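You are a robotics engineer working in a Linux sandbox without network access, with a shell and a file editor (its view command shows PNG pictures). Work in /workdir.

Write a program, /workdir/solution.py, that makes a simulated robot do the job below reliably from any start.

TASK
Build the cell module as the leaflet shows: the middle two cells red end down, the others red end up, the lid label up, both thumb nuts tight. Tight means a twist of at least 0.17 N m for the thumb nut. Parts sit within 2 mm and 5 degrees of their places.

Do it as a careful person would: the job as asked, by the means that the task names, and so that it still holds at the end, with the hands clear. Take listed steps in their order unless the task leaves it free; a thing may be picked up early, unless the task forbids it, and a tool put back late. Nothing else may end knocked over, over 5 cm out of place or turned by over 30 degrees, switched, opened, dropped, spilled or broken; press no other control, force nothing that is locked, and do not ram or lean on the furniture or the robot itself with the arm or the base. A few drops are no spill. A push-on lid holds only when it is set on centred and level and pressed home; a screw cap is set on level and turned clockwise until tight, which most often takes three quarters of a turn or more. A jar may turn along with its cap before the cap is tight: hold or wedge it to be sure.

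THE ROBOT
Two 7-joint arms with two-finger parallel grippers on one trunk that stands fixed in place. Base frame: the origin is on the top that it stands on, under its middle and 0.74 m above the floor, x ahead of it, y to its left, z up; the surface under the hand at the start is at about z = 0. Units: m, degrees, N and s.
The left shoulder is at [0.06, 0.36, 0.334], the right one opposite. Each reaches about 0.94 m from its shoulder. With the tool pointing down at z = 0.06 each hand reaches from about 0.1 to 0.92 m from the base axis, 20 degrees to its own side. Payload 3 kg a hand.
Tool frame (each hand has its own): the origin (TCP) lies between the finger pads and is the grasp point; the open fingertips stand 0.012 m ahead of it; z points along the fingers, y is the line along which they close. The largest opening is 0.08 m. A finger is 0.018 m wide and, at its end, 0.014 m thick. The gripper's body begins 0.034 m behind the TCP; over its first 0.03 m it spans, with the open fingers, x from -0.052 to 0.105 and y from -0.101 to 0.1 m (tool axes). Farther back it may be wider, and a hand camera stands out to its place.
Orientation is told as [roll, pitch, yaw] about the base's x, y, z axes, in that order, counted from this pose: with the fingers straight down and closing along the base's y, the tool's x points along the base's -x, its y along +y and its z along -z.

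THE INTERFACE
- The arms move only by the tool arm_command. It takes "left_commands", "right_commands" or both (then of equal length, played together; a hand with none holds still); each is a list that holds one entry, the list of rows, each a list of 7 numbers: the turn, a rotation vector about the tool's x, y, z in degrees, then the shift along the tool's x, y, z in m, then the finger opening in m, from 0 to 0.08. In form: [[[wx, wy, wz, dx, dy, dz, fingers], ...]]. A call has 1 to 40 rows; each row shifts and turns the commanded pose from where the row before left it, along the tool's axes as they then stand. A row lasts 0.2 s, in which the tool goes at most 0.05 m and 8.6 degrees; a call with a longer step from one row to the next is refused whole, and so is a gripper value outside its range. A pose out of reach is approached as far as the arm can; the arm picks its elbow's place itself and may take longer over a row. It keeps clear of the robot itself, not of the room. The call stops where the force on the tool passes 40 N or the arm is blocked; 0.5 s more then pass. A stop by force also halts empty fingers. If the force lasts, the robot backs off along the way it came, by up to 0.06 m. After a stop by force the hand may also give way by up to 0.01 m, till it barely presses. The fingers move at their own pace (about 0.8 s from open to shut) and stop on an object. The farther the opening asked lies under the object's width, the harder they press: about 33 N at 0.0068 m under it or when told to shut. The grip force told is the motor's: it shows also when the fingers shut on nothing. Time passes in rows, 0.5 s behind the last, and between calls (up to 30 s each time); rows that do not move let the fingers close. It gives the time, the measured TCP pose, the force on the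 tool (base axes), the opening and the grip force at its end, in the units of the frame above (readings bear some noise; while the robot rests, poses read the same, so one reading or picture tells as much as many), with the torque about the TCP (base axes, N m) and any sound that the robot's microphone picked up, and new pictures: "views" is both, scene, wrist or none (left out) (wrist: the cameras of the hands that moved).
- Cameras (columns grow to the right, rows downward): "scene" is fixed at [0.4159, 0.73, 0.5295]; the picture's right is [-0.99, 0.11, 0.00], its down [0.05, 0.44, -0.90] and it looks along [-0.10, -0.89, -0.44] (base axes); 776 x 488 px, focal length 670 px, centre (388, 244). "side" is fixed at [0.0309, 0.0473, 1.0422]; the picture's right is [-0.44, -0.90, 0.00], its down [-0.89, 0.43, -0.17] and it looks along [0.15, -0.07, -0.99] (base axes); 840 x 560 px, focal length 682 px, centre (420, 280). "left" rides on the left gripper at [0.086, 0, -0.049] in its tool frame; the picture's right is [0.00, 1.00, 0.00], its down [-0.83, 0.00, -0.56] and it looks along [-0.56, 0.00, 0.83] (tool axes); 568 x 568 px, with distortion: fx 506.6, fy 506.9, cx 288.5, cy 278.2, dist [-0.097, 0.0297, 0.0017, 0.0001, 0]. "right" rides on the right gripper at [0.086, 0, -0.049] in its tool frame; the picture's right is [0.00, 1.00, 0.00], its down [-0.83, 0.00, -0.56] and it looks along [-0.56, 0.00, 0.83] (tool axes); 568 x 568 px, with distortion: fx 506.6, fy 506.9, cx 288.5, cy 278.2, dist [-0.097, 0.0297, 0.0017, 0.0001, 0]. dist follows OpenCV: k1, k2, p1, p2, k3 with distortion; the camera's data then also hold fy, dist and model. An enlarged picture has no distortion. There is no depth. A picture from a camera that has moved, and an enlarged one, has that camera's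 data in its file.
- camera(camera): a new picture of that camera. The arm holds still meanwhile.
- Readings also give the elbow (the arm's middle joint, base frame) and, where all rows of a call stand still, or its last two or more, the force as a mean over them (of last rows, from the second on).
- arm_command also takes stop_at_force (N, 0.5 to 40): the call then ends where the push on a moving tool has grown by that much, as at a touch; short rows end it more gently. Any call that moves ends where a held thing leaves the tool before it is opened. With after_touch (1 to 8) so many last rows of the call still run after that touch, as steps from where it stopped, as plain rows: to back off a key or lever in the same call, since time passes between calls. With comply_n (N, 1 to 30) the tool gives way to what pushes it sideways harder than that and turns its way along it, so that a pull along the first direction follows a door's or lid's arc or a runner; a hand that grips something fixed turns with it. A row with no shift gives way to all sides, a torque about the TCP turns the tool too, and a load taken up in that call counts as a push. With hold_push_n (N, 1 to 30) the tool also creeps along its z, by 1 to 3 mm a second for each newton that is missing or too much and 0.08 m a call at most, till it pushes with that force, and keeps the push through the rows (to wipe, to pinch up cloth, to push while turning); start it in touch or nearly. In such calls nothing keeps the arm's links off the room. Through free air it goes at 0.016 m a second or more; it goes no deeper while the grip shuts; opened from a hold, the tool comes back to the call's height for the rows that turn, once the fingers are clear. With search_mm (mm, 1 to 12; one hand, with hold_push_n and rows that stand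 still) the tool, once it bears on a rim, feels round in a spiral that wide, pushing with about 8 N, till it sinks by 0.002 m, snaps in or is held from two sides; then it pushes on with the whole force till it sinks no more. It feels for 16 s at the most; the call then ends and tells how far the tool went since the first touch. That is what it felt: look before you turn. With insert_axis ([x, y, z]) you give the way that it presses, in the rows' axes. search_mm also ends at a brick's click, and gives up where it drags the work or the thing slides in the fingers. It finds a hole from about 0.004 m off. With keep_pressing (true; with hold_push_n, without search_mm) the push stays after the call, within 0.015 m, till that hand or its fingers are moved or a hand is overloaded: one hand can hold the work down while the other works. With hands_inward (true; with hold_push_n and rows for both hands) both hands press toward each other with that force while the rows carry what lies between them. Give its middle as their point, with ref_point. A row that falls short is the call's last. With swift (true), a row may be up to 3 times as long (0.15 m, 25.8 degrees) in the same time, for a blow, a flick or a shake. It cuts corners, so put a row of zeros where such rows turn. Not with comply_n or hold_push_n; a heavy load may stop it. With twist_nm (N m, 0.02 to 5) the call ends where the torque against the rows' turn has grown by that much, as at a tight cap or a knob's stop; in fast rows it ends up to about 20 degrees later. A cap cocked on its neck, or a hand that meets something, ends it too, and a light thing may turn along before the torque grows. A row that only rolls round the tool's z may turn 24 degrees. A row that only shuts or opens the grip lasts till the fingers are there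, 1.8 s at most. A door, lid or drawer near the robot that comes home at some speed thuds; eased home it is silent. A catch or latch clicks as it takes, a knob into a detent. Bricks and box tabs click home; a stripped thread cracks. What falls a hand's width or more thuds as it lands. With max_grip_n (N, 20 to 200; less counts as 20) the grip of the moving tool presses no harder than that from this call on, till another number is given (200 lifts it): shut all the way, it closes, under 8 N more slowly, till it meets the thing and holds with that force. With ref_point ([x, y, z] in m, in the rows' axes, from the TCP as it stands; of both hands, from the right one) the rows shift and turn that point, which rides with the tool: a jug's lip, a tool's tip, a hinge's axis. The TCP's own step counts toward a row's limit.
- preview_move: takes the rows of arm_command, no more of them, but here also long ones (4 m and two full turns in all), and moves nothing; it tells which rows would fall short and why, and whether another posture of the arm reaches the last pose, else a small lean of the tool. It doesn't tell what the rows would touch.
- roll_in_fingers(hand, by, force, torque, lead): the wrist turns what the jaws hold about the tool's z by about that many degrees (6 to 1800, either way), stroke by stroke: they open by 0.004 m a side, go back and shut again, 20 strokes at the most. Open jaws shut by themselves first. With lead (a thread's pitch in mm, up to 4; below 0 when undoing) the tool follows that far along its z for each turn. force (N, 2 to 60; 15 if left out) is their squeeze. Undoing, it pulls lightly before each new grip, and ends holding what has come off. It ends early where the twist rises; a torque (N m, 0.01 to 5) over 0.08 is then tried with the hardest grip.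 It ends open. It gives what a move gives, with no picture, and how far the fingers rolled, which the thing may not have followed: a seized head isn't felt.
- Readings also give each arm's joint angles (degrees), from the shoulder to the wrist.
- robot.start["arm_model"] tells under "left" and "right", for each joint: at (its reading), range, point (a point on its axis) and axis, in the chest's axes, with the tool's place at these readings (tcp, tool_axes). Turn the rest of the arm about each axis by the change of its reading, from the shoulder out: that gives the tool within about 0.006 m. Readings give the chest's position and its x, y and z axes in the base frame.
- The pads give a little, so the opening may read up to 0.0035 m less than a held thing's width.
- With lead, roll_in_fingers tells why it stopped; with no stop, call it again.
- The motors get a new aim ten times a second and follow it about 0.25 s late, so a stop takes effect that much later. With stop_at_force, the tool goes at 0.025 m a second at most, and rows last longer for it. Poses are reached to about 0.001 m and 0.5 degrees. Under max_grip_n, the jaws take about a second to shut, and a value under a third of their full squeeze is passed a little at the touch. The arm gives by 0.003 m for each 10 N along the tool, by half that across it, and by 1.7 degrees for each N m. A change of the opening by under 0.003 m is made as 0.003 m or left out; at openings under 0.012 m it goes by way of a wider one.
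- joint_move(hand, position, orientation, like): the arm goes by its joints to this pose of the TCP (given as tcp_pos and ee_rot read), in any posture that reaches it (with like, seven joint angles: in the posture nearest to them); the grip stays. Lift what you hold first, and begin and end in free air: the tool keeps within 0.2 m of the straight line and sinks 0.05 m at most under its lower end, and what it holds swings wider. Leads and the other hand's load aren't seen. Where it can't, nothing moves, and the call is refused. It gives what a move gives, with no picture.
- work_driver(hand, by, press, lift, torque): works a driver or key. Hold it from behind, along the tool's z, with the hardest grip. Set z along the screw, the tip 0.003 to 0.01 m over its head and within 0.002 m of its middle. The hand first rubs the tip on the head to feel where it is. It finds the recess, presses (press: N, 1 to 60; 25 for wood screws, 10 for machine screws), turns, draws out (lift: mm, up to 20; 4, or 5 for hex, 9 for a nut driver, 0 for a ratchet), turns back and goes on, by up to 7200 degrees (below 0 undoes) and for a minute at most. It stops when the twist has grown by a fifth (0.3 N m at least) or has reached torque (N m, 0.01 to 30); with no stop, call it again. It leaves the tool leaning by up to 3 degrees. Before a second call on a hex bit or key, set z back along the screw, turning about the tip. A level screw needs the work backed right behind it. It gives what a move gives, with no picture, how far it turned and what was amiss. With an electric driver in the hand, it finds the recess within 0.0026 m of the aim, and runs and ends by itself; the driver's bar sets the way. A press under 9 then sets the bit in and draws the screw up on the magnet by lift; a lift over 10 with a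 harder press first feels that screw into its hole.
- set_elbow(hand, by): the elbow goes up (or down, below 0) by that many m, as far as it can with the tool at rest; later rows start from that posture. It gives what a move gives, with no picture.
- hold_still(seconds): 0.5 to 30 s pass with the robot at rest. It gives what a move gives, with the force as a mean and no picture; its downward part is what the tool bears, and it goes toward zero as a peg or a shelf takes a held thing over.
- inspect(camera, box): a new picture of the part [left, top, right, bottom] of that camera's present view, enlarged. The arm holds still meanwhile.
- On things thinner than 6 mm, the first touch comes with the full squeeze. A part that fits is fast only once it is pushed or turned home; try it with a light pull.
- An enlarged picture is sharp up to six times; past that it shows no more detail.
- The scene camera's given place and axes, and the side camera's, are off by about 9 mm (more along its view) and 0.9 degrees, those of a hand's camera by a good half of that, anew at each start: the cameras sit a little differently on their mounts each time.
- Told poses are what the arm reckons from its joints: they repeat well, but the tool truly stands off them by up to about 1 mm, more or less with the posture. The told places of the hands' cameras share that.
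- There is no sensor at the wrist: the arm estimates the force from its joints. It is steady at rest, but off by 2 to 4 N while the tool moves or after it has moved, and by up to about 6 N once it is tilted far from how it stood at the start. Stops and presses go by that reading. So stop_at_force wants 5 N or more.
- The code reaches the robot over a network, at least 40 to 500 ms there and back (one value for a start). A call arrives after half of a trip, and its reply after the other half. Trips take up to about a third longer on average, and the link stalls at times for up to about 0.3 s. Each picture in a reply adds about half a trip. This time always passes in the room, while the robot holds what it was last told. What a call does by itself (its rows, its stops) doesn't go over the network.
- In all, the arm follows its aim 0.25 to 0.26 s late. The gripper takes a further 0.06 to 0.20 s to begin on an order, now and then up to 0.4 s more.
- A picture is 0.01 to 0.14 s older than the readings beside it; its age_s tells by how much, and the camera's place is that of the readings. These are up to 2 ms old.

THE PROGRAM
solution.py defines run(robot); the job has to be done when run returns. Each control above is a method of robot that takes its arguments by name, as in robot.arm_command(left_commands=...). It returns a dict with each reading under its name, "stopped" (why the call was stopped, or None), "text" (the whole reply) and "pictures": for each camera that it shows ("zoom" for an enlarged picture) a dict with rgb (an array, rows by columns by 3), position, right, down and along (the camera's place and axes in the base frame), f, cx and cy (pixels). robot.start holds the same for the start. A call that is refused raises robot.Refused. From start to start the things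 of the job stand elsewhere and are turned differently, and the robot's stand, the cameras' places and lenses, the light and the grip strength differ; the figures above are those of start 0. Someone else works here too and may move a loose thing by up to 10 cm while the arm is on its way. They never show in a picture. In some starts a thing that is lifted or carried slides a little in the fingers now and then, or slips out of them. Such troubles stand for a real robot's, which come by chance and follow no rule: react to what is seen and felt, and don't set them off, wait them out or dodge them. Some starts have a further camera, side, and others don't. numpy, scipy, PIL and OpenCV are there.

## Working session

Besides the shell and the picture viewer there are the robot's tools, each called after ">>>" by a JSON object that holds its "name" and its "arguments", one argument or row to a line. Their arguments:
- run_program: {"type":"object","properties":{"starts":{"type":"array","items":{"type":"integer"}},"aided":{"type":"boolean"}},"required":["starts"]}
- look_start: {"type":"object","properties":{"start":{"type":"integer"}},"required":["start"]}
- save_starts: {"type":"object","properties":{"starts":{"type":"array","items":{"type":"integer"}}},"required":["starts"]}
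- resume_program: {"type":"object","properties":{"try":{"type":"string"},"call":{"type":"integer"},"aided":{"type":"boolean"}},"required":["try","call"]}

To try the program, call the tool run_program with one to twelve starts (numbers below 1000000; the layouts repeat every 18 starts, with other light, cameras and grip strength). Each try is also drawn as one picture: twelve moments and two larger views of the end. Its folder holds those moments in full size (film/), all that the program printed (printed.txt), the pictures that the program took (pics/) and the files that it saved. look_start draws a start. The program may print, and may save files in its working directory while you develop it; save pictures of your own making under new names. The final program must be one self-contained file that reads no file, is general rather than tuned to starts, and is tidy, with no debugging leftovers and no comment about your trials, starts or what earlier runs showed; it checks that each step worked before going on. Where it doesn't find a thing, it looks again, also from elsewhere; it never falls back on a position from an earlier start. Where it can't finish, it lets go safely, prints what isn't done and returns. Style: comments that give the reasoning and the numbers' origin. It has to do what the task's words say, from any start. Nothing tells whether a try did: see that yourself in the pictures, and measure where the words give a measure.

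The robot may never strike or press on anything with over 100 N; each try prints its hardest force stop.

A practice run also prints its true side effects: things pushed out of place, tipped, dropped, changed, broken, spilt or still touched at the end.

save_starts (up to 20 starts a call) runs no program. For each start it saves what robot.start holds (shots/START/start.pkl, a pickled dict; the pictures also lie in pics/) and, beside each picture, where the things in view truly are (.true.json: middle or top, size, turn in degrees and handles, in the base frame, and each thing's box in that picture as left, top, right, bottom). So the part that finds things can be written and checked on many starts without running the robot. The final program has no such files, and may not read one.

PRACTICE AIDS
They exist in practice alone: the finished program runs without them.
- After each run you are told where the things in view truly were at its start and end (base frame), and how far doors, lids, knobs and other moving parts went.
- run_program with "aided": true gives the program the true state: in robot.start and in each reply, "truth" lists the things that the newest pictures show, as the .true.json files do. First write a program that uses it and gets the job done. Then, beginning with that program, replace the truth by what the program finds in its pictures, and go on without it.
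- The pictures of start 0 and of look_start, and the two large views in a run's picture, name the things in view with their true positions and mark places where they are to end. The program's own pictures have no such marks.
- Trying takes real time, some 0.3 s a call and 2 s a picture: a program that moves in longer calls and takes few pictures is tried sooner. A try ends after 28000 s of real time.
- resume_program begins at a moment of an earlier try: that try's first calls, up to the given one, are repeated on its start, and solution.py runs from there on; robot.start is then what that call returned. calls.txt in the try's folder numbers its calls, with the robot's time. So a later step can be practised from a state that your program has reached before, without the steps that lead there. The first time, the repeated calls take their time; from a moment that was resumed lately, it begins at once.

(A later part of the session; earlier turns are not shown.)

View /workdir/v/m.png

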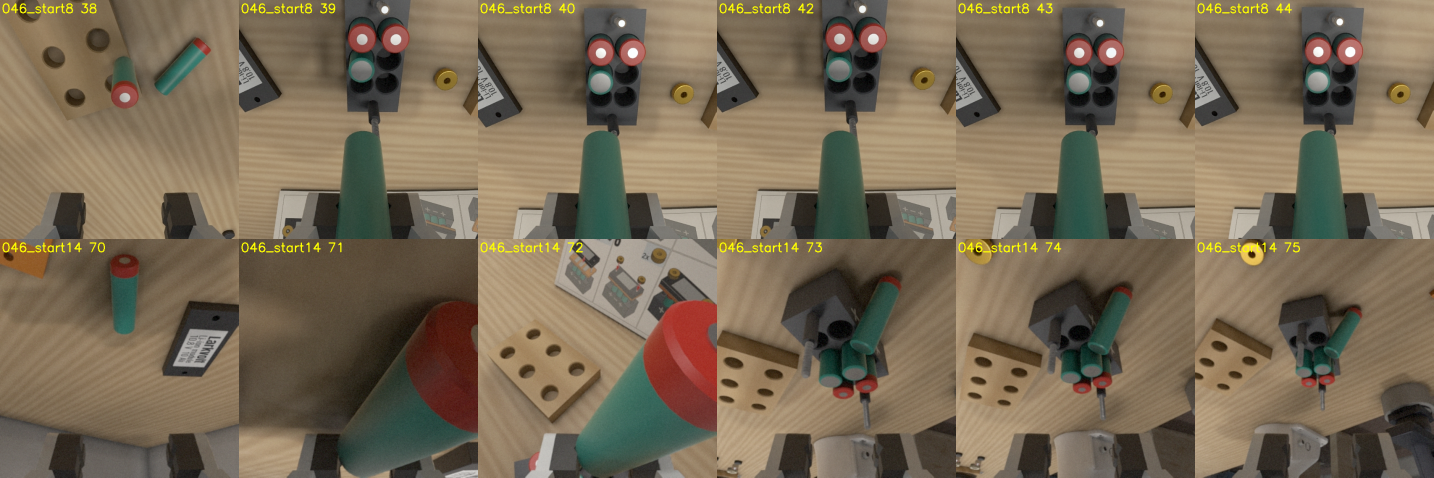

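```bash
cd /workdir; wc -l src/*; cat dev/build.sh; cat src/p7_job.py
```

```text
    91 src/p0_head.py
   310 src/p1_arm.py
   230 src/p2_parts.py
   256 src/p3_vision.py
   290 src/p4_scene.py
   120 src/p5_rig.py
   368 src/p6_plan.py
   756 src/p7_job.py
  2421 total
#!/bin/bash
cd /workdir; cat src/p*.py "$@" > solution.py; python3 -m py_compile solution.py && wc -l solution.py


# ---------------------------------------------------------------- the job

class GiveUp(Exception):
    """The job can't be finished."""


# A load can only move in the pads' plane: it slides down, and it swings if it is held off its middle.
HELD = np.array([0.0003, 0.0002, 0.003, 0.2 * DEG, 3 * DEG, 0.2 * DEG])
SEATED = np.array([0.002, 0.002, 0.004, 1 * DEG, 1 * DEG, 2 * DEG])
GIVE = 0.0004      # m for each N along the tool: 0.3 mm by the arm and a little by the pads
PRESS = 0.33      # the push on a nut as a share of the grip: at 0.4 the pads would slide down it
TOUCH = 9      # N: a guarded move ends here, clear of the 2 to 4 N by which the force reading wanders


class Job:
    def __init__(self, robot):
        self.rig = Rig(robot)
        self.lenses = {hand: Lens(robot.start["pictures"][hand]) for hand in HANDS}
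        self.scene = Scene(self.rig.arms, UnseenRoom(self.rig))
        self.choose = Chooser(self.rig, self.scene)
        self.seats, self.filled, self.done = leaflet_seats(), [], []
        self.hands = []                      # those whose camera is calibrated
        self.busy, self.load = "right", None
        self.way_in = dict.fromkeys(HANDS, [])      # each arm's last path
        self.origin = np.eye(4)              # where the load was taken from
        self.released = False                # whether a part has left the fingers over the case, and isn't checked yet
        self.good_place = np.eye(4)          # where the case stood when the room round it was last checked
        self.strength = 0.0                  # the force of the last grip on a nut
        self.last_seen = {}                  # for each kind, where to begin a search for it
        self.examined = []                   # places where a part that no hand could take has been looked at closely

    # ---- moving

    def travel(self, hand, q):
        """Takes an arm to a posture. If the robot refuses, it tries other ways, then backs out first."""
        rig = self.rig
        at_tool = finger_spheres(rig.width(hand))
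        if self.load and hand == self.busy:
            at_tool = np.vstack([at_tool, load_spheres(self.load)])
        for attempt in range(5):
            if rig.is_at(hand, q):
                return
            planner = self.choose.planner(hand, rig.joints(OTHER[hand]))
            if attempt == 2:
                back = [rig.joints(hand), *self.way_in[hand][-2::-1]]
                if all(planner.gap(np.linspace(a, b, 20), at_tool, [table(0.1)]).min() > -0.01
                       for a, b in zip(back, back[1:])):
                    with contextlib.suppress(NoWay):
                        rig.swing(hand, back)
            if path := planner.route(rig.joints(hand), q, at_tool, attempt in (0, 2)):
                with contextlib.suppress(NoWay):
                    rig.swing(hand, path)
                    self.way_in[hand] = path
                    return
        raise NoWay("no free way was found")

    def go(self, stand):
        """Takes up a stand's first pose. One that turns out to be out of bounds isn't chosen again."""
        hand, other = stand.hand, OTHER[stand.hand]
        try:
            # An arm moves only while the other one is parked.
            if not self.rig.is_near(other, stand.park):
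                if not self.rig.is_near(hand, PARKS):
                    with contextlib.suppress(NoWay):
                        self.travel(hand, PARKS[0])
                self.travel(other, stand.park)
            self.travel(hand, stand.q)
        except Setback:
            self.choose.barred.append(stand)
            raise

    def move(self, hand, *goals, **options):
        fault = self.rig.glide(hand, *goals, **options)
        if fault:
            raise Setback(f"a move was stopped: {fault}")

    def rise(self, hand):
        """Lifts a hand, and what it holds, straight up out of the clutter."""
        load = self.load if self.load and hand == self.busy else NO_LOAD
        top = descent(self.rig.aim[hand], load)[0]
        if top[2, 3] - self.rig.aim[hand][2, 3] > 0.021:
            self.move(hand, top, speed=0.1)

    # ---- looking

    def snap(self, hand):
        picture = self.rig.picture(hand)
        return View(picture, self.rig.tool(hand), self.rig.width(hand), self.lenses[hand])

    def look(self, hand):
        view, held = self.snap(hand), None
        if self.load and hand == self.busy:
            self.check_hold()
            held = self.see_load(view)
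        self.scene.update(view, held)
        return view, held

    def check_hold(self):
        if abs(self.rig.width(self.busy) - self.load.width) > 0.004:
            raise Setback(f"the {self.load.kind.name} is not in the fingers")

    def see_load(self, view):
        """Measures how the load sits in the fingers. One picture can't tell a shift along the line of
        sight, so a change is put down to what its weight can do: a slide down and a swing."""
        load, others = self.load, self.scene.all("case")
        down = unit(np.cross(view.tool[:3, 1], np.cross(-UP, view.tool[:3, 1])))
        pads = pose(view.tool[:3, 3], np.stack([np.cross(view.tool[:3, 1], down), view.tool[:3, 1], down], 1))

        def fit(slide, swing, spread):
            guess = pads @ pose(UP * slide, turn(1, swing)) @ inv(pads) @ view.tool @ load.frame
            held, support = refine([view], Thing(load.kind.held, guess), others, spread, (8, 5, 3, 2), pads)
            return held.frame, support * view.match(load.at(held.frame), others).score ** 2

        if load.kind is NUT and load.frame[2, 2] < -0.9 and view.shows_hub():
            over = pose(UP * 0.013, FLIP)
            load.frame, self.origin = load.frame @ over, self.origin @ over
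        # The edges are only good to some 0.5 mm, so a change has to fit clearly better to be believed.
        frame, worth = fit(0, 0, HELD * (0.1, 1, 0.01, 1, 0.003, 1))
        changes = [([0], HELD * (0.3, 1, 1, 1, 0.003, 1)), (np.arange(-24, 25, 6) * DEG, HELD)]
        if load.kind is NUT:
            del changes[1]      # its weight has no lever to swing it by
        elif load.kind is CELL and abs(load.frame[0, 2]) > np.sin(35 * DEG):
            changes = [([0], HELD * (1, 1, 1, 1, 0.003, 1))]      # seen end on, a cell shows no swing
        for swings, spread in changes:
            if worth < 0.6:
                tries = itertools.product(np.arange(0, 13, 3) * MM, swings)
                other, better = max((fit(*change, spread) for change in tries), key=lambda found: found[1])
                if better > 1.15 * worth + 0.03:
                    frame, worth = other, better
                    load.frame = inv(view.tool) @ frame
        load.trust = worth
        return load.at(view.tool @ load.frame)

    def observe(self, point, distance, yaws=SPINS[::2], leans=(0, 20 * DEG)):
        """Looks at a point, if some hand can. A load in the fingers leaves only the picture's top free."""
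        hands, upward = ([self.busy], 20 * DEG) if self.load else (self.hands, 0)
        with contextlib.suppress(NoWay):
            if stand := self.choose.viewpoint(hands, point, distance * (1.3 if upward else 1), yaws, leans, upward):
                self.go(stand)
                return self.look(stand.hand)[0]
        return None

    def glance(self, spot, distance):
        """Each look at the table comes from another side, since things hide one another."""
        sides = DICE.choice(SPINS) + SPINS[::2]
        return self.observe(spot, distance, sides[:6]) or self.observe(spot, distance, sides[6:])

    def examine(self, kind, spot):
        """Looks at a spot from four sides, for a part that has fallen onto or against something there."""
        spot, first = np.r_[spot[:2], 0.03], DICE.choice(SPINS)
        views = [self.observe(spot, 0.27, first + side + SPINS[:5]) for side in SPINS[::6]]
        self.scene.discover_perched(list(filter(None, views)), kind, spot)

    def search(self, kind):
        """Looks round for a kind of thing, from where one was last, and yields after each look."""
        centre, points = self.last_seen.get(kind.name, self.last_seen["case"]), self.scene.room.points
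        points = points[np.linalg.norm(points - self.last_seen["case"], axis=1) < 0.6]
        for distance in (0.36, 0.3, 0.25):
            yield self.glance(centre, distance)
            yield self.glance(centre, 0.6 * distance)
            perches = [thing.place for thing in self.scene.things if not thing.kind.is_round and kind is not CASE]
            for place in sorted(perches, key=lambda place: np.linalg.norm(place - centre)):
                yield self.examine(kind, place)
            visited = [centre]
            for point in points[np.argsort(np.linalg.norm(points - centre, axis=1))]:
                if cdist([point], visited).min() > 0.6 * distance:
                    visited.append(point)
                    yield self.glance(point, distance)

    def find(self, kind, fits=lambda thing: True):
        """The known things of a kind. If there are none, it searches."""
        def known():
            return [thing for thing in self.scene.all(kind.name) if fits(thing)]

        if not known() and not any(known() for _ in self.search(kind)):
            raise GiveUp(f"no {kind.name} was found")
        self.last_seen[kind.name] = known()[0].place * (1, 1, 0)
        return known()

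    def case(self):
        return self.find(CASE)[0]

    def see_case(self, view, held):
        """The case as this very view has it, even if only an end of it shows beside the load."""
        known = self.scene.all("case")
        if not known:
            raise Setback("the case is not where it was")
        case = known[0]
        others = self.scene.beside(case, held)
        if view.match(case, others).seen > 0.05:
            found = fitted(view, self.scene.settled(case), others, RESTING, (10, 6, 4, 3, 2))
            if found.support < 0.25 or found.score < 0.5:
                self.scene.things.remove(case)
                raise Setback("the case is not where it was")
            case.frame = found.thing.frame
        return case

    def review_case(self):
        """Measures the case anew, from a side where the hand hides none of it."""
        case = self.case()
        case.error = 0.01
        if view := self.observe(case.place + UP * 0.04, 0.25, DICE.permutation(SPINS)[:12]):
            self.see_case(view, self.load and self.load.at(view.tool @ self.load.frame))

    # ---- getting to know the table

    def survey(self):
        """Each hand looks all round from high up; then the cameras are calibrated and the map is drawn."""
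        rig, scene, views = self.rig, self.scene, []
        for hand in HANDS:
            self.move(hand, pose((-0.05, 0, max(0, 0.4 - rig.aim[hand][2, 3]))) @ rig.aim[hand])
        for hand, aside in (("right", 0.03), ("left", -0.16)):
            spot = tool_pose(rig.arms[hand].foot + (0.31, aside, 0.42), 0)
            stand = self.choose.stand(hand, [spot[None]], 0.08, [])
            if not stand:
                raise GiveUp("there is no room to look round")
            own, arm = [], rig.arms[hand]
            # Five pictures, each of some 70 degrees of the table, cover the circle.
            for last in (arm.low[6] + arm.high[6]) / 2 + np.arange(140, -141, -70) * DEG:
                self.go(replace(stand, q=np.r_[stand.q[:6], last]))
                own.append(self.snap(hand))
            self.lenses[hand].balance(own)
            views += own
        scene.room, scene.things = Room(views), []
        for view in views:
            scene.update(view, colours=(GREY, ORANGE))
        self.hands, self.last_seen["case"] = list(HANDS), np.array([0.25, 0, 0])
        self.case()
        self.hands = []
        for hand in HANDS[::-1]:
            views += self.calibrate(hand, [view for view in views if view.lens is self.lenses[hand]])
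        if not self.hands:
            raise Setback("no camera could be calibrated")
        for view in views:
            view.aim()
        scene.room, scene.things = Room(views[:10]), []
        for view in views:
            if any(view.lens is self.lenses[hand] for hand in self.hands):
                scene.update(view)
        scene.room = Room(views[:10], scene.things)
        return True

    def calibrate(self, hand, round_views):
        """Fits a camera's mount to views of one large part from several sides, and gives those views.

        The fit is best where the part stood, so that is put on the tool's axis, where the work will be.
        The far views from the look round give the lever that fixes the camera's heading.
        """
        scene, lens = self.scene, self.lenses[hand]
        for target in scene.all("case")[:1] + scene.all("plate")[:1] + scene.all("lid")[:1]:
            middle, stands = apply(target.frame, target.kind.corners).mean(0), []
            for side, distance in zip(SPINS[::6], (0.22, 0.28, 0.22, 0.28)):
                on_axis = np.arccos(MOUNT[2, 2]) - np.arcsin(MOUNT[0, 3] / distance)
                yaws = side + SPINS[:3] - SPINS[1]
                stands.append(self.choose.viewpoint([hand], middle, distance, yaws, (0,), on_axis)
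                              or self.choose.viewpoint([hand], middle, distance, yaws)
                              or self.choose.viewpoint([hand], middle, 0.34, side + SPINS[:5] - SPINS[2]))
            stands, near = sorted(filter(None, stands), key=lambda stand: stand.q[6]), []
            for stand in stands if len(stands) > 2 else []:
                with contextlib.suppress(NoWay):
                    self.go(stand)
                    near.append(self.snap(hand))
            views, sightings = [], []
            for view in near + [view for view in round_views if view.shows(view.project(middle), 60)]:
                # An uncalibrated camera misjudges the height too.
                seen = scene.home_in(view, target, [scene.robot], 0.03).thing
                seen, support = refine([view], seen, [scene.robot], SEATED * 4, (12, 8, 5, 3, 2))
                if support > 0.35:
                    views.append(view)
                    sightings.append(seen)
            if len(set(near) & set(views)) > 2 and refine(views, target, [scene.robot], RESTING * (3, 3, 1, 1, 1, 1),
                                                          (2, 3, 2, 2), sightings=sightings)[1] > 0.5:
                self.hands.append(hand)
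                return near
            lens.fix = np.zeros(6)
            for view in round_views:
                view.aim()
        return []

    # ---- picking and placing

    def reach_for(self, thing, stand):
< truncated lines 297-458 >
...ings
        around = [thing for thing in things if thing.kind is not BLOCK]
        stand = self.choose.placing(self.busy, load, self.origin, around)
        for frame in itertools.islice(self.choose.free_spots(at_rest(load.kind, self.origin, 0), things), 24):
            stand = stand or self.choose.placing(self.busy, load, frame, things)
        if not stand:
            raise GiveUp(f"there is no place to put the {load.kind.name} down")
        self.set_down(stand)

    def set_down(self, stand):
        hand, kind, frame = stand.hand, self.load.kind, stand.work @ self.load.frame
        self.go(stand)
        self.look(hand)
        tools = descent(frame @ inv(self.load.frame), self.load)
        self.check_room(stand, tools, np.vstack([finger_spheres(stand.opening), load_spheres(self.load)]),
                        [thing for thing in self.scene.things if thing.kind is not BLOCK])
        self.move(hand, tools[0])
        if not self.lower(hand, tools[-1], 0.006):
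            self.choose.barred.append(stand)
            raise Setback(f"the {kind.name} met something above the table")
        self.leave()

    def lower(self, hand, tool, within):
        """Feels its way down to 1 mm past a pose, for a light touch. Tells whether the load got near enough."""
        height = (tool @ self.load.frame)[2, 3] + within
        self.rig.glide(hand, raised(tool, -0.001), stop_at_force=TOUCH)
        self.check_hold()
        if 0 < (self.rig.tool(hand) @ self.load.frame)[2, 3] - height < 0.004:
            self.see_load(self.snap(hand))      # a load that has slid in the fingers touches early
        return (self.rig.tool(hand) @ self.load.frame)[2, 3] < height

    def deliver(self, seat):
        """Brings the load to its seat, or else to the table for a better hold. Tells whether it is seated."""
        rig, hand, case = self.rig, self.busy, self.case()
        stand = self.choose.seating(hand, self.load, seat, case, self.scene.things)
        if not stand:
            stand = self.resting(hand, self.load, seat)
            self.set_down(stand) if stand else self.put_back()
            return False
        goal = inv(case.frame) @ stand.work @ self.load.frame
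        self.go(stand)
        # After two misses it looks from elsewhere. Then it tries 1.2 mm to each side, since the bevels
        # catch a part from about 1.5 mm off.
        for misses, aside in enumerate([(0, 0), (0, 0), (0, 0), (1, 0), (-1, 0), (0, 1), (0, -1)]):
            self.rise(hand)
            if misses == 2:
                self.review_case()
                self.go(stand)
            frame = self.see_case(*self.look(hand)).frame
            tool = frame @ pose(np.r_[aside, 0] * 0.0012) @ goal @ inv(self.load.frame)
            if not alike(tool, stand.work, 0.012, (4 if seat.kind is NUT else 8) * DEG):
                raise Setback(f"the case or the {seat.kind.name} has shifted")
            self.move(hand, descent(tool, self.load)[0])
            sweep = self.longest_stroke(stand, tool) if seat.kind is NUT else 0.0
            if self.lower(hand, tool, seat.clear_at - goal[2, 3] + seat.frame[2, 3]):
                break
        else:
            self.choose.barred.append(stand)
            raise Setback(f"{seat.name} does not go in")
        # From here on the part belongs to the case: whatever happens, the fingers open before they rise.
        self.load, self.released, seat.turned = None, True, sweep
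        self.scene.build_up([*self.filled, seat], self.filled)
        if sweep:
            rig.roll(hand, sweep, PITCH * sweep / (2 * np.pi))
        self.let_go(seat.kind)
        return True

    def sits(self, seat):
        """Whether a look from the side shows a part at its seat, rather than above it or nowhere.

        At its true height a part scores 0.3 to 0.8, 3 mm off it half of that, and if it is missing 0.1.
        """
        beneath = case_with(other for other in self.filled if other is not seat)
        for distance in (0.17, 0.2, 0.25):
            middle = apply(self.case().frame @ seat.now, seat.kind.corners[-1:] * UP)[0]
            if view := self.observe(middle, distance, DICE.permutation(SPINS)[:12], np.array([-15, 0, 20]) * DEG):
                case, worths = self.see_case(view, None), []
                others = [Thing(beneath, case.frame), *self.scene.beside(case)]
                for lift in np.array([0, 3, 6, 10, 15, 22]) * MM:
                    part = Thing(seat.kind, raised(case.frame @ seat.now, lift))
                    found = fitted(view, part, others, SEATED / 4, (3, 2))
                    worths.append(found.support * found.score)
                if worths[0] > max(0.18, 0.8 * max(worths)):
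                    return True
        return False

    # ---- screwing

    def longest_stroke(self, stand, tool):
        """How far the arm's own control lets the tool turn from a pose, up to a stand's sweep."""
        for sweep in SWEEPS[SWEEPS <= stand.sweep]:
            if self.rig.reaches(stand.hand, [tool, *turning(sweep + 8 * DEG)(tool)]):
                return sweep
        self.choose.barred.append(stand)
        raise Cramped("the arm has no room to turn the nut")

    def wind(self, hand, seat, start, angle, press=0.0, force=FULL_GRIP):
        """One stroke, and the way back with open fingers. Tells whether the pads slipped round the nut.

        press is the push on the nut, as a share of the grip force. The arm's give turns it into a way.
        Under that push, pads that slip round also slide down, by 2 mm or more; else by about 0.5 mm.
        """
        rig = self.rig
        self.move(hand, start)
        rig.grip(hand, 0, force)
        if abs(rig.width(hand) - 0.005) < 0.002:      # the fingers have closed on the bare post
            self.vacate(seat)
        if abs(rig.width(hand) - NUT.width) > 0.002:
            raise Setback(f"{seat.name} is not between the fingers")
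        self.strength = rig.now[hand + "_grip_force"]
        if press:
            self.move(hand, raised(start, -press * self.strength * GIVE))
        height, seat.turned = rig.tool(hand)[2, 3], seat.turned + angle
        rig.roll(hand, angle, PITCH * angle / (2 * np.pi))
        slide = height - rig.tool(hand)[2, 3]
        rig.grip(hand, open_for(NUT, True))
        self.move(hand, start @ pose(axes=turn(2, angle)))
        rig.roll(hand, -angle)
        return slide > 0.0014

    def follow_spin(self, hand, seat):
        """Finds the case again after a stroke, and gives how far it has turned along with the nut."""
        view, case = self.snap(hand), self.case()
        before, others = self.scene.settled(case).frame, self.scene.beside(case)
        post = pose((case.frame @ seat.frame)[:3, 3])
        self.scene.build_up(self.filled)
        guesses = (case.at(post @ pose(axes=turn(2, -a)) @ inv(post) @ before) for a in np.arange(0, 49, 4) * DEG)
        case.frame = max((refine([view], guess, others, RESTING, (12, 8, 4, 2)) for guess in guesses),
                         key=lambda fit: fit[1])[0].frame
        return apart(before, case.frame)[1]

    def tighten(self, seat):
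        """Runs a started nut down in long strokes, then twists it in short ones as hard as can be.

        By the wrist's twist reading, the pads slip round the nut at about 0.009 N m for each N of grip, so
        at 0.18 N m or more. The case spins on the table at about that twist too, unless it is pushed down.
        """
        if not (stand := self.choose.winding(self.hands, self.case(), seat)):
            self.unbar(f"no hand has room to turn {seat.name}")
            return False
        hand = self.busy = stand.hand

        def start():
            tool = over_nut(self.case(), seat, heading(stand.work) + np.pi)
            if not alike(tool, stand.work, 0.012, 8 * DEG):
                raise Setback("the case has shifted")
            return tool

        self.rig.grip(hand, open_for(NUT, True))
        self.go(stand)
        self.see_case(*self.look(hand))
        self.move(hand, descent(start())[0])
        sweep = self.longest_stroke(stand, start())
        if self.rig.glide(hand, start(), stop_at_force=TOUCH):
            self.rise(hand)
            self.review_case()
            raise Setback(f"the fingers met something on the way to {seat.name}")
        while (angle := min(sweep, DOWN - 30 * DEG - seat.turned)) > 10 * DEG:
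            self.wind(hand, seat, start(), angle)
        # With the lightest grip the pads slip before the case spins. A nut may have taken the thread late.
        slips = 0
        while slips < 2:
            if seat.turned > 2 * DOWN:
                self.take_off(hand, seat)
                raise Setback(f"{seat.name} does not take the thread")
            slips = slips + 1 if self.wind(hand, seat, start(), SWEEPS[-1], PRESS, LIGHT_GRIP) else 0
        # At the full grip, a further stroke gains about as much as 0.5 to 1 N more of grip would. So a weak
        # grip gets more strokes, till they are worth some 30 N; but the case isn't let spin far.
        self.follow_spin(hand, seat)
        spin = 0.0
        while seat.hard_strokes < max(2, 34 - self.strength) and spin < 25 * DEG:
            self.wind(hand, seat, start(), 40 * DEG, PRESS)
            seat.hard_strokes += 1
            spin += self.follow_spin(hand, seat)
        self.rise(hand)
        return True

    def vacate(self, seat):
        seat.turned, seat.hard_strokes = 0.0, 0
        self.filled.remove(seat)
        self.scene.build_up(self.filled)

    def take_off(self, hand, seat):
        """Lifts a loose nut off its post."""
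        self.vacate(seat)
        self.load = Thing(NUT, inv(self.rig.aim[hand]) @ self.case().frame @ seat.now)
        self.rig.grip(hand, 0)

    # ---- the whole

    def insist(self, step, what):
        """Repeats a step till it tells that it is done, and picks itself up after each setback."""
        troubled = False
        for _ in range(20):
            try:
                if troubled:
                    self.recover()
                troubled = False
                if step():
                    return
            except Setback as setback:
                print(f"{what}: {setback}; trying again")
                troubled = True
                if isinstance(setback, Cramped):
                    self.choose.caution, self.good_place = self.choose.caution + 0.007, np.eye(4)
        raise GiveUp(f"{what} failed again and again")

    def recover(self):
        """Gets the working hand aloft, with its load if it still has that."""
        rig, hand, load = self.rig, self.busy, self.load
        rig.rest()
        lost = load and abs(rig.width(hand) - load.width) > 0.004
        if lost:
            spot, seat = rig.tool(hand)[:3, 3] * (1, 1, 0), self.seats[len(self.done)]
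            # What slips out over the case may fall right into its seat, and in the lift back into its place.
            if load.kind is seat.kind and np.linalg.norm(spot - self.last_seen["case"]) < 0.08:
                self.scene.build_up(self.filled, [*self.filled, seat])
                self.released = True
            lift = (rig.tool(hand) @ load.frame - self.origin)[:3, 3]
            if lift[2] > 0.015 and np.linalg.norm(lift[:2]) < 0.04:
                self.scene.things.append(Thing(load.kind, self.origin, 0.008))
            self.last_seen[load.kind.name], self.load = spot, None
        if not self.load and rig.opening[hand] == 0:
            rig.grip(hand, rig.width(hand) + 0.007)
        self.rise(hand)
        if lost:
            self.look(hand)

    def unbar(self, reason):
        """With no way left, those that failed once get another chance."""
        if not self.choose.barred and not self.choose.caution:
            raise GiveUp(reason)
        self.choose.barred, self.choose.caution = [], 0.0

    def shift_case(self, serves, keep_out=()):
        """Drags the case to a place that serves. Tells whether it did."""
        case = self.case()
        if plan := self.choose.dragging(self.hands, case, serves, keep_out):
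            self.drag(case, *plan)
            self.review_case()      # held by a post, it may have swung round
        return bool(plan)

    def suits(self, case, parts=()):
        """Whether the hands can do the rest of the work on the case, and can take some parts beside it."""
        return (all(self.choose.can_hold(self.hands, part) for part in parts)
                and self.choose.workable(self.hands, case, self.seats[len(self.done):]))

    def make_room(self):
        """Moves the case if it stands too close to something. Where it can't, a leaning hand may manage."""
        case = self.case()
        if not alike(case.frame, self.good_place, 0.01, 5 * DEG):
            if not self.suits(case):
                slabs = [thing for thing in self.scene.things
                         if thing.kind in SLABS and self.choose.can_hold(self.hands, thing)]
                if self.shift_case(lambda moved: self.suits(moved, slabs)) or self.shift_case(self.suits):
                    return
            self.good_place = case.frame

    def fill(self, seat):
        if not self.released:
            if not self.load:
                self.make_room()
                self.fetch(seat)
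            if not self.load or not self.deliver(seat):
                return False
        if self.sits(seat):
            self.filled.append(seat)
        self.released = False
        self.scene.build_up(self.filled)
        if seat not in self.filled:
            raise Setback("the part is not in its seat")
        return True

    def finish(self, seat):
        """Fills a seat, unless that is done, and tightens a nut."""
        if seat not in self.filled and not self.fill(seat):
            return False
        if seat.kind is NUT:
            self.make_room()
            if not self.tighten(seat):
                return False
            self.scene.build_up(self.filled)
            if not self.sits(seat):
                raise Setback("the nut is not down on the lid")
        self.done.append(seat)
        return True

    def build(self):
        self.insist(self.survey, "looking round")
        for seat in self.seats:
            self.insist(lambda: self.finish(seat), seat.name)

    def withdraw(self):
        """Puts down whatever is still held and folds both arms away."""
        self.recover()
        if self.load:
            self.put_back()
        for hand in sorted(HANDS, key=lambda hand: self.rig.is_near(hand, PARKS)):
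            self.travel(hand, PARKS[0])
        return True


def run(robot):
    job = Job(robot)
    for stage in (job.build, lambda: job.insist(job.withdraw, "clearing the hands")):
        try:
            stage()
        except GiveUp as reason:
            print(f"Giving up: {reason}.")
    left = [seat.name for seat in job.seats if seat not in job.done]
    print(f"Not done: {', '.join(left)}." if left else "The module is built and both nuts are tight.")
```

```bash
cd /workdir; sed -n 292,465p src/p7_job.py
```

```text
        if thing not in self.scene.things or np.linalg.norm(thing.place - planned[:3, 3]) > 0.012:
            raise Setback(f"the {thing.kind.name} is not where it was")
        tools = descent(thing.frame @ inv(planned) @ stand.work, thing.at(inv(stand.work) @ planned))
        self.check_room(stand, tools, finger_spheres(stand.opening), self.scene.beside(thing)[1:])
        self.move(hand, tools[0])
        # Short rows at the end make a touch of the table a gentle one.
        if rig.glide(hand, *(raised(tools[-1], mm * MM) for mm in (3, 2, 1, 0)), stop_at_force=TOUCH):
            if rig.tool(hand)[2, 3] > tools[-1][2, 3] + 0.003:
                self.choose.barred.append(stand)
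                raise Setback(f"the fingers met something on the way to the {thing.kind.name}")
            self.move(hand, raised(rig.aim[hand], 0.001))

    def take(self, thing, stand):
        """Closes the fingers on a thing where it lies."""
        load = thing.seen_from(stand.work)
        self.reach_for(thing, stand)
        self.load, self.origin = load, thing.frame
        self.scene.things.remove(thing)
        self.rig.grip(stand.hand, 0)
        self.check_hold()
        if thing.kind.name != "case" and not spins_freely(thing):
            self.check_taken()

    def check_taken(self):
        """The fingers square a long thing up, but it may have been moved along them since the last look."""
        view, others = self.snap(self.busy), self.scene.beside(None)
        planned = self.load.at(view.tool @ self.load.frame)
        along = unit(view.tool[:3, 0] * (1, 1, 0))
        ends = (view.tool[:3, 3] - apply(planned.frame, planned.kind.corners)) @ along
        best = worthiest(fitted(view, planned.at(pose(shift * along) @ planned.frame), others, RESTING, (8, 5, 3))
                         for shift in np.arange(ends.min(), ends.max(), 0.002))
        unmoved = fitted(view, planned, others, RESTING / 10, (8, 5, 3))
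        if np.linalg.norm(best.thing.place - planned.place) > 0.003 and best.worth > 1.5 * unmoved.worth + 0.1:
            self.load = best.thing.seen_from(view.tool)
            self.leave()
            raise Setback(f"the {planned.kind.name} is not where it was")

    def pick(self, thing, stand):
        self.take(thing, stand)
        self.rise(stand.hand)
        self.check_hold()

    def drag(self, thing, stand, way):
        """Slides a thing over the table. It stops short, with no harm, if it runs into something."""
        self.take(thing, stand)
        try:
            self.rig.glide(stand.hand, *way @ inv(self.load.frame), stop_at_force=2 * TOUCH)
        finally:
            self.leave()

    def push(self, thing, stand, shift):
        rig, hand = self.rig, stand.hand
        self.reach_for(thing, stand)
        start, back = rig.aim[hand], pose(-0.008 * unit(shift[:3, 3]))
        rig.glide(hand, shift @ start, stop_at_force=2 * TOUCH)
        self.move(hand, back @ rig.aim[hand])
        thing.frame, thing.error = rig.aim[hand] @ inv(start) @ thing.frame, 0.008
        self.rise(hand)
        self.look(hand)

    def check_room(self, stand, tools, at_tool, things):
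        if self.choose.planner(stand.hand, stand.park).hand_gap(tools, at_tool, things).min() < -0.002:
            raise Setback("a closer look shows too little room for the hand")

    def let_go(self, held):
        self.load = None
        self.rig.grip(self.busy, open_for(held, True))
        self.rise(self.busy)

    def leave(self):
        """Lets go of a load that rests on something, and looks how it stands."""
        thing = at_rest(self.load.kind, self.rig.tool(self.busy) @ self.load.frame, 0.004)
        self.scene.things.append(self.scene.settled(thing))
        self.last_seen[thing.kind.name] = thing.place * (1, 1, 0)
        self.let_go(self.load)
        self.look(self.busy)

    def fetch(self, seat):
        """Takes a part for a seat. If no hold on it can seat it, it is first moved to where one can."""
        case, choose, hands = self.case(), self.choose, self.hands

        def agrees(thing):
            """1 for a thing that is the right way up, 0 for one on its side, -1 for one upside down."""
            return round(thing.frame[2, 2] * seat.frame[2, 2])

        parts = sorted(self.find(seat.kind, lambda thing: (thing.kind is NUT or agrees(thing) >= 0)
                                 and np.linalg.norm(thing.place - case.place) < 0.8), key=agrees, reverse=True)
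        for part in parts:
            if stand := choose.direct(hands, part, seat, case):
                return self.pick(part, stand)
        # The best move makes the part ready for its seat; failing that, one may at least free it a little.
        gains = (lambda part, case: choose.direct(hands, part, seat, case),
                 lambda part, case: choose.can_hold(hands, part, seat),
                 lambda part, case: choose.can_hold(hands, part))
        for gain, part in itertools.product(gains, parts):
            if gain(part, case):
                continue
            slides = not is_upright_cell(part)
            if plan := slides and choose.dragging(hands, part, lambda moved: gain(moved, case)):
                return self.drag(part, *plan)
            if stand := choose.picking(hands, part, seat, lambda hand, load: self.resting(hand, load, seat, part)):
                return self.pick(part, stand)
            if plan := slides and choose.pushing(hands, part, lambda moved: gain(moved, case)):
                return self.push(part, *plan)
            if self.shift_case(lambda moved: gain(part, moved) and self.suits(moved)):
                return None
        for part in parts:
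            if all(np.linalg.norm(part.place - place) > 0.03 for place in self.examined):
                self.examined.append(part.place)
                return self.examine(part.kind, part.place)      # it may not lie as it seems to
        if not any(map(self.make_way, parts)):
            self.unbar(f"no hand can take a part for {seat.name}")
        return None

    def make_way(self, part):
        """Moves the nearest thing that can be moved out of the hand's way, 0.1 m round a part. Tells whether it did."""
        def gap(thing):
            return thing.distance(part.place[None])[0]

        keep_out = [box(part.place, part.place, 0.11)]
        for other in sorted(self.scene.beside(part)[1:], key=gap):
            if gap(other) > 0.1 or other.kind is BLOCK or is_upright_cell(other) and other.frame[2, 2] < 0:
                continue      # the block is no part of the job, and a cell can't stand on its button
            if other.kind.name == "case":
                if self.shift_case(self.suits, keep_out):
                    return True
            elif plan := self.choose.dragging(self.hands, other, partial(self.choose.can_hold, self.hands), keep_out):
                self.drag(other, *plan)
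                return True
        return False

    def resting(self, hand, load, seat, gone=None):
        """A stand to put a load on the table so that it can be taken again in a hold that seats it.

        For a fallen nut, any stand that tips it on is better than none.
        """
        choose, kind, case = self.choose, load.kind, self.case()
        if kind is CELL and seat.frame[2, 2] < 0:
            return None      # a cell can't stand on its button
        fallen, tipping = kind is NUT and load.frame[2, 2] > -0.5, None
        solids, near = self.scene.beside(gone)[1:], gone.frame if gone else self.origin
        spots = choose.free_spots(Thing(kind, pose((*near[:2, 3], -kind.corners[0, 2]))), solids)
        for spot in itertools.islice(spots, 24):
            stands = choose.righting(hand, load, spot, solids) if fallen else [choose.placing(hand, load, spot, solids)]
            for stand in filter(None, stands):
                part, tipping = at_rest(kind, stand.work @ load.frame, 0), tipping or stand
                with self.scene.without(gone):
                    if (choose.direct(self.hands, part, seat, case) if part.frame[2, 2] > 0.5
                            else choose.can_hold(self.hands, part, seat)):
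                        return stand
        return tipping if fallen else None

    def put_back(self):
        """Returns the load to where it was taken from, or else to any free spot."""
        load, things = self.load, self.scene.things
        around = [thing for thing in things if thing.kind is not BLOCK]
        stand = self.choose.placing(self.busy, load, self.origin, around)
        for frame in itertools.islice(self.choose.free_spots(at_rest(load.kind, self.origin, 0), things), 24):
            stand = stand or self.choose.placing(self.busy, load, frame, things)
        if not stand:
            raise GiveUp(f"there is no place to put the {load.kind.name} down")
        self.set_down(stand)

    def set_down(self, stand):
        hand, kind, frame = stand.hand, self.load.kind, stand.work @ self.load.frame
        self.go(stand)
        self.look(hand)
        tools = descent(frame @ inv(self.load.frame), self.load)
        self.check_room(stand, tools, np.vstack([finger_spheres(stand.opening), load_spheres(self.load)]),
                        [thing for thing in self.scene.things if thing.kind is not BLOCK])
        self.move(hand, tools[0])
        if not self.lower(hand, tools[-1], 0.006):
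            self.choose.barred.append(stand)
            raise Setback(f"the {kind.name} met something above the table")
```

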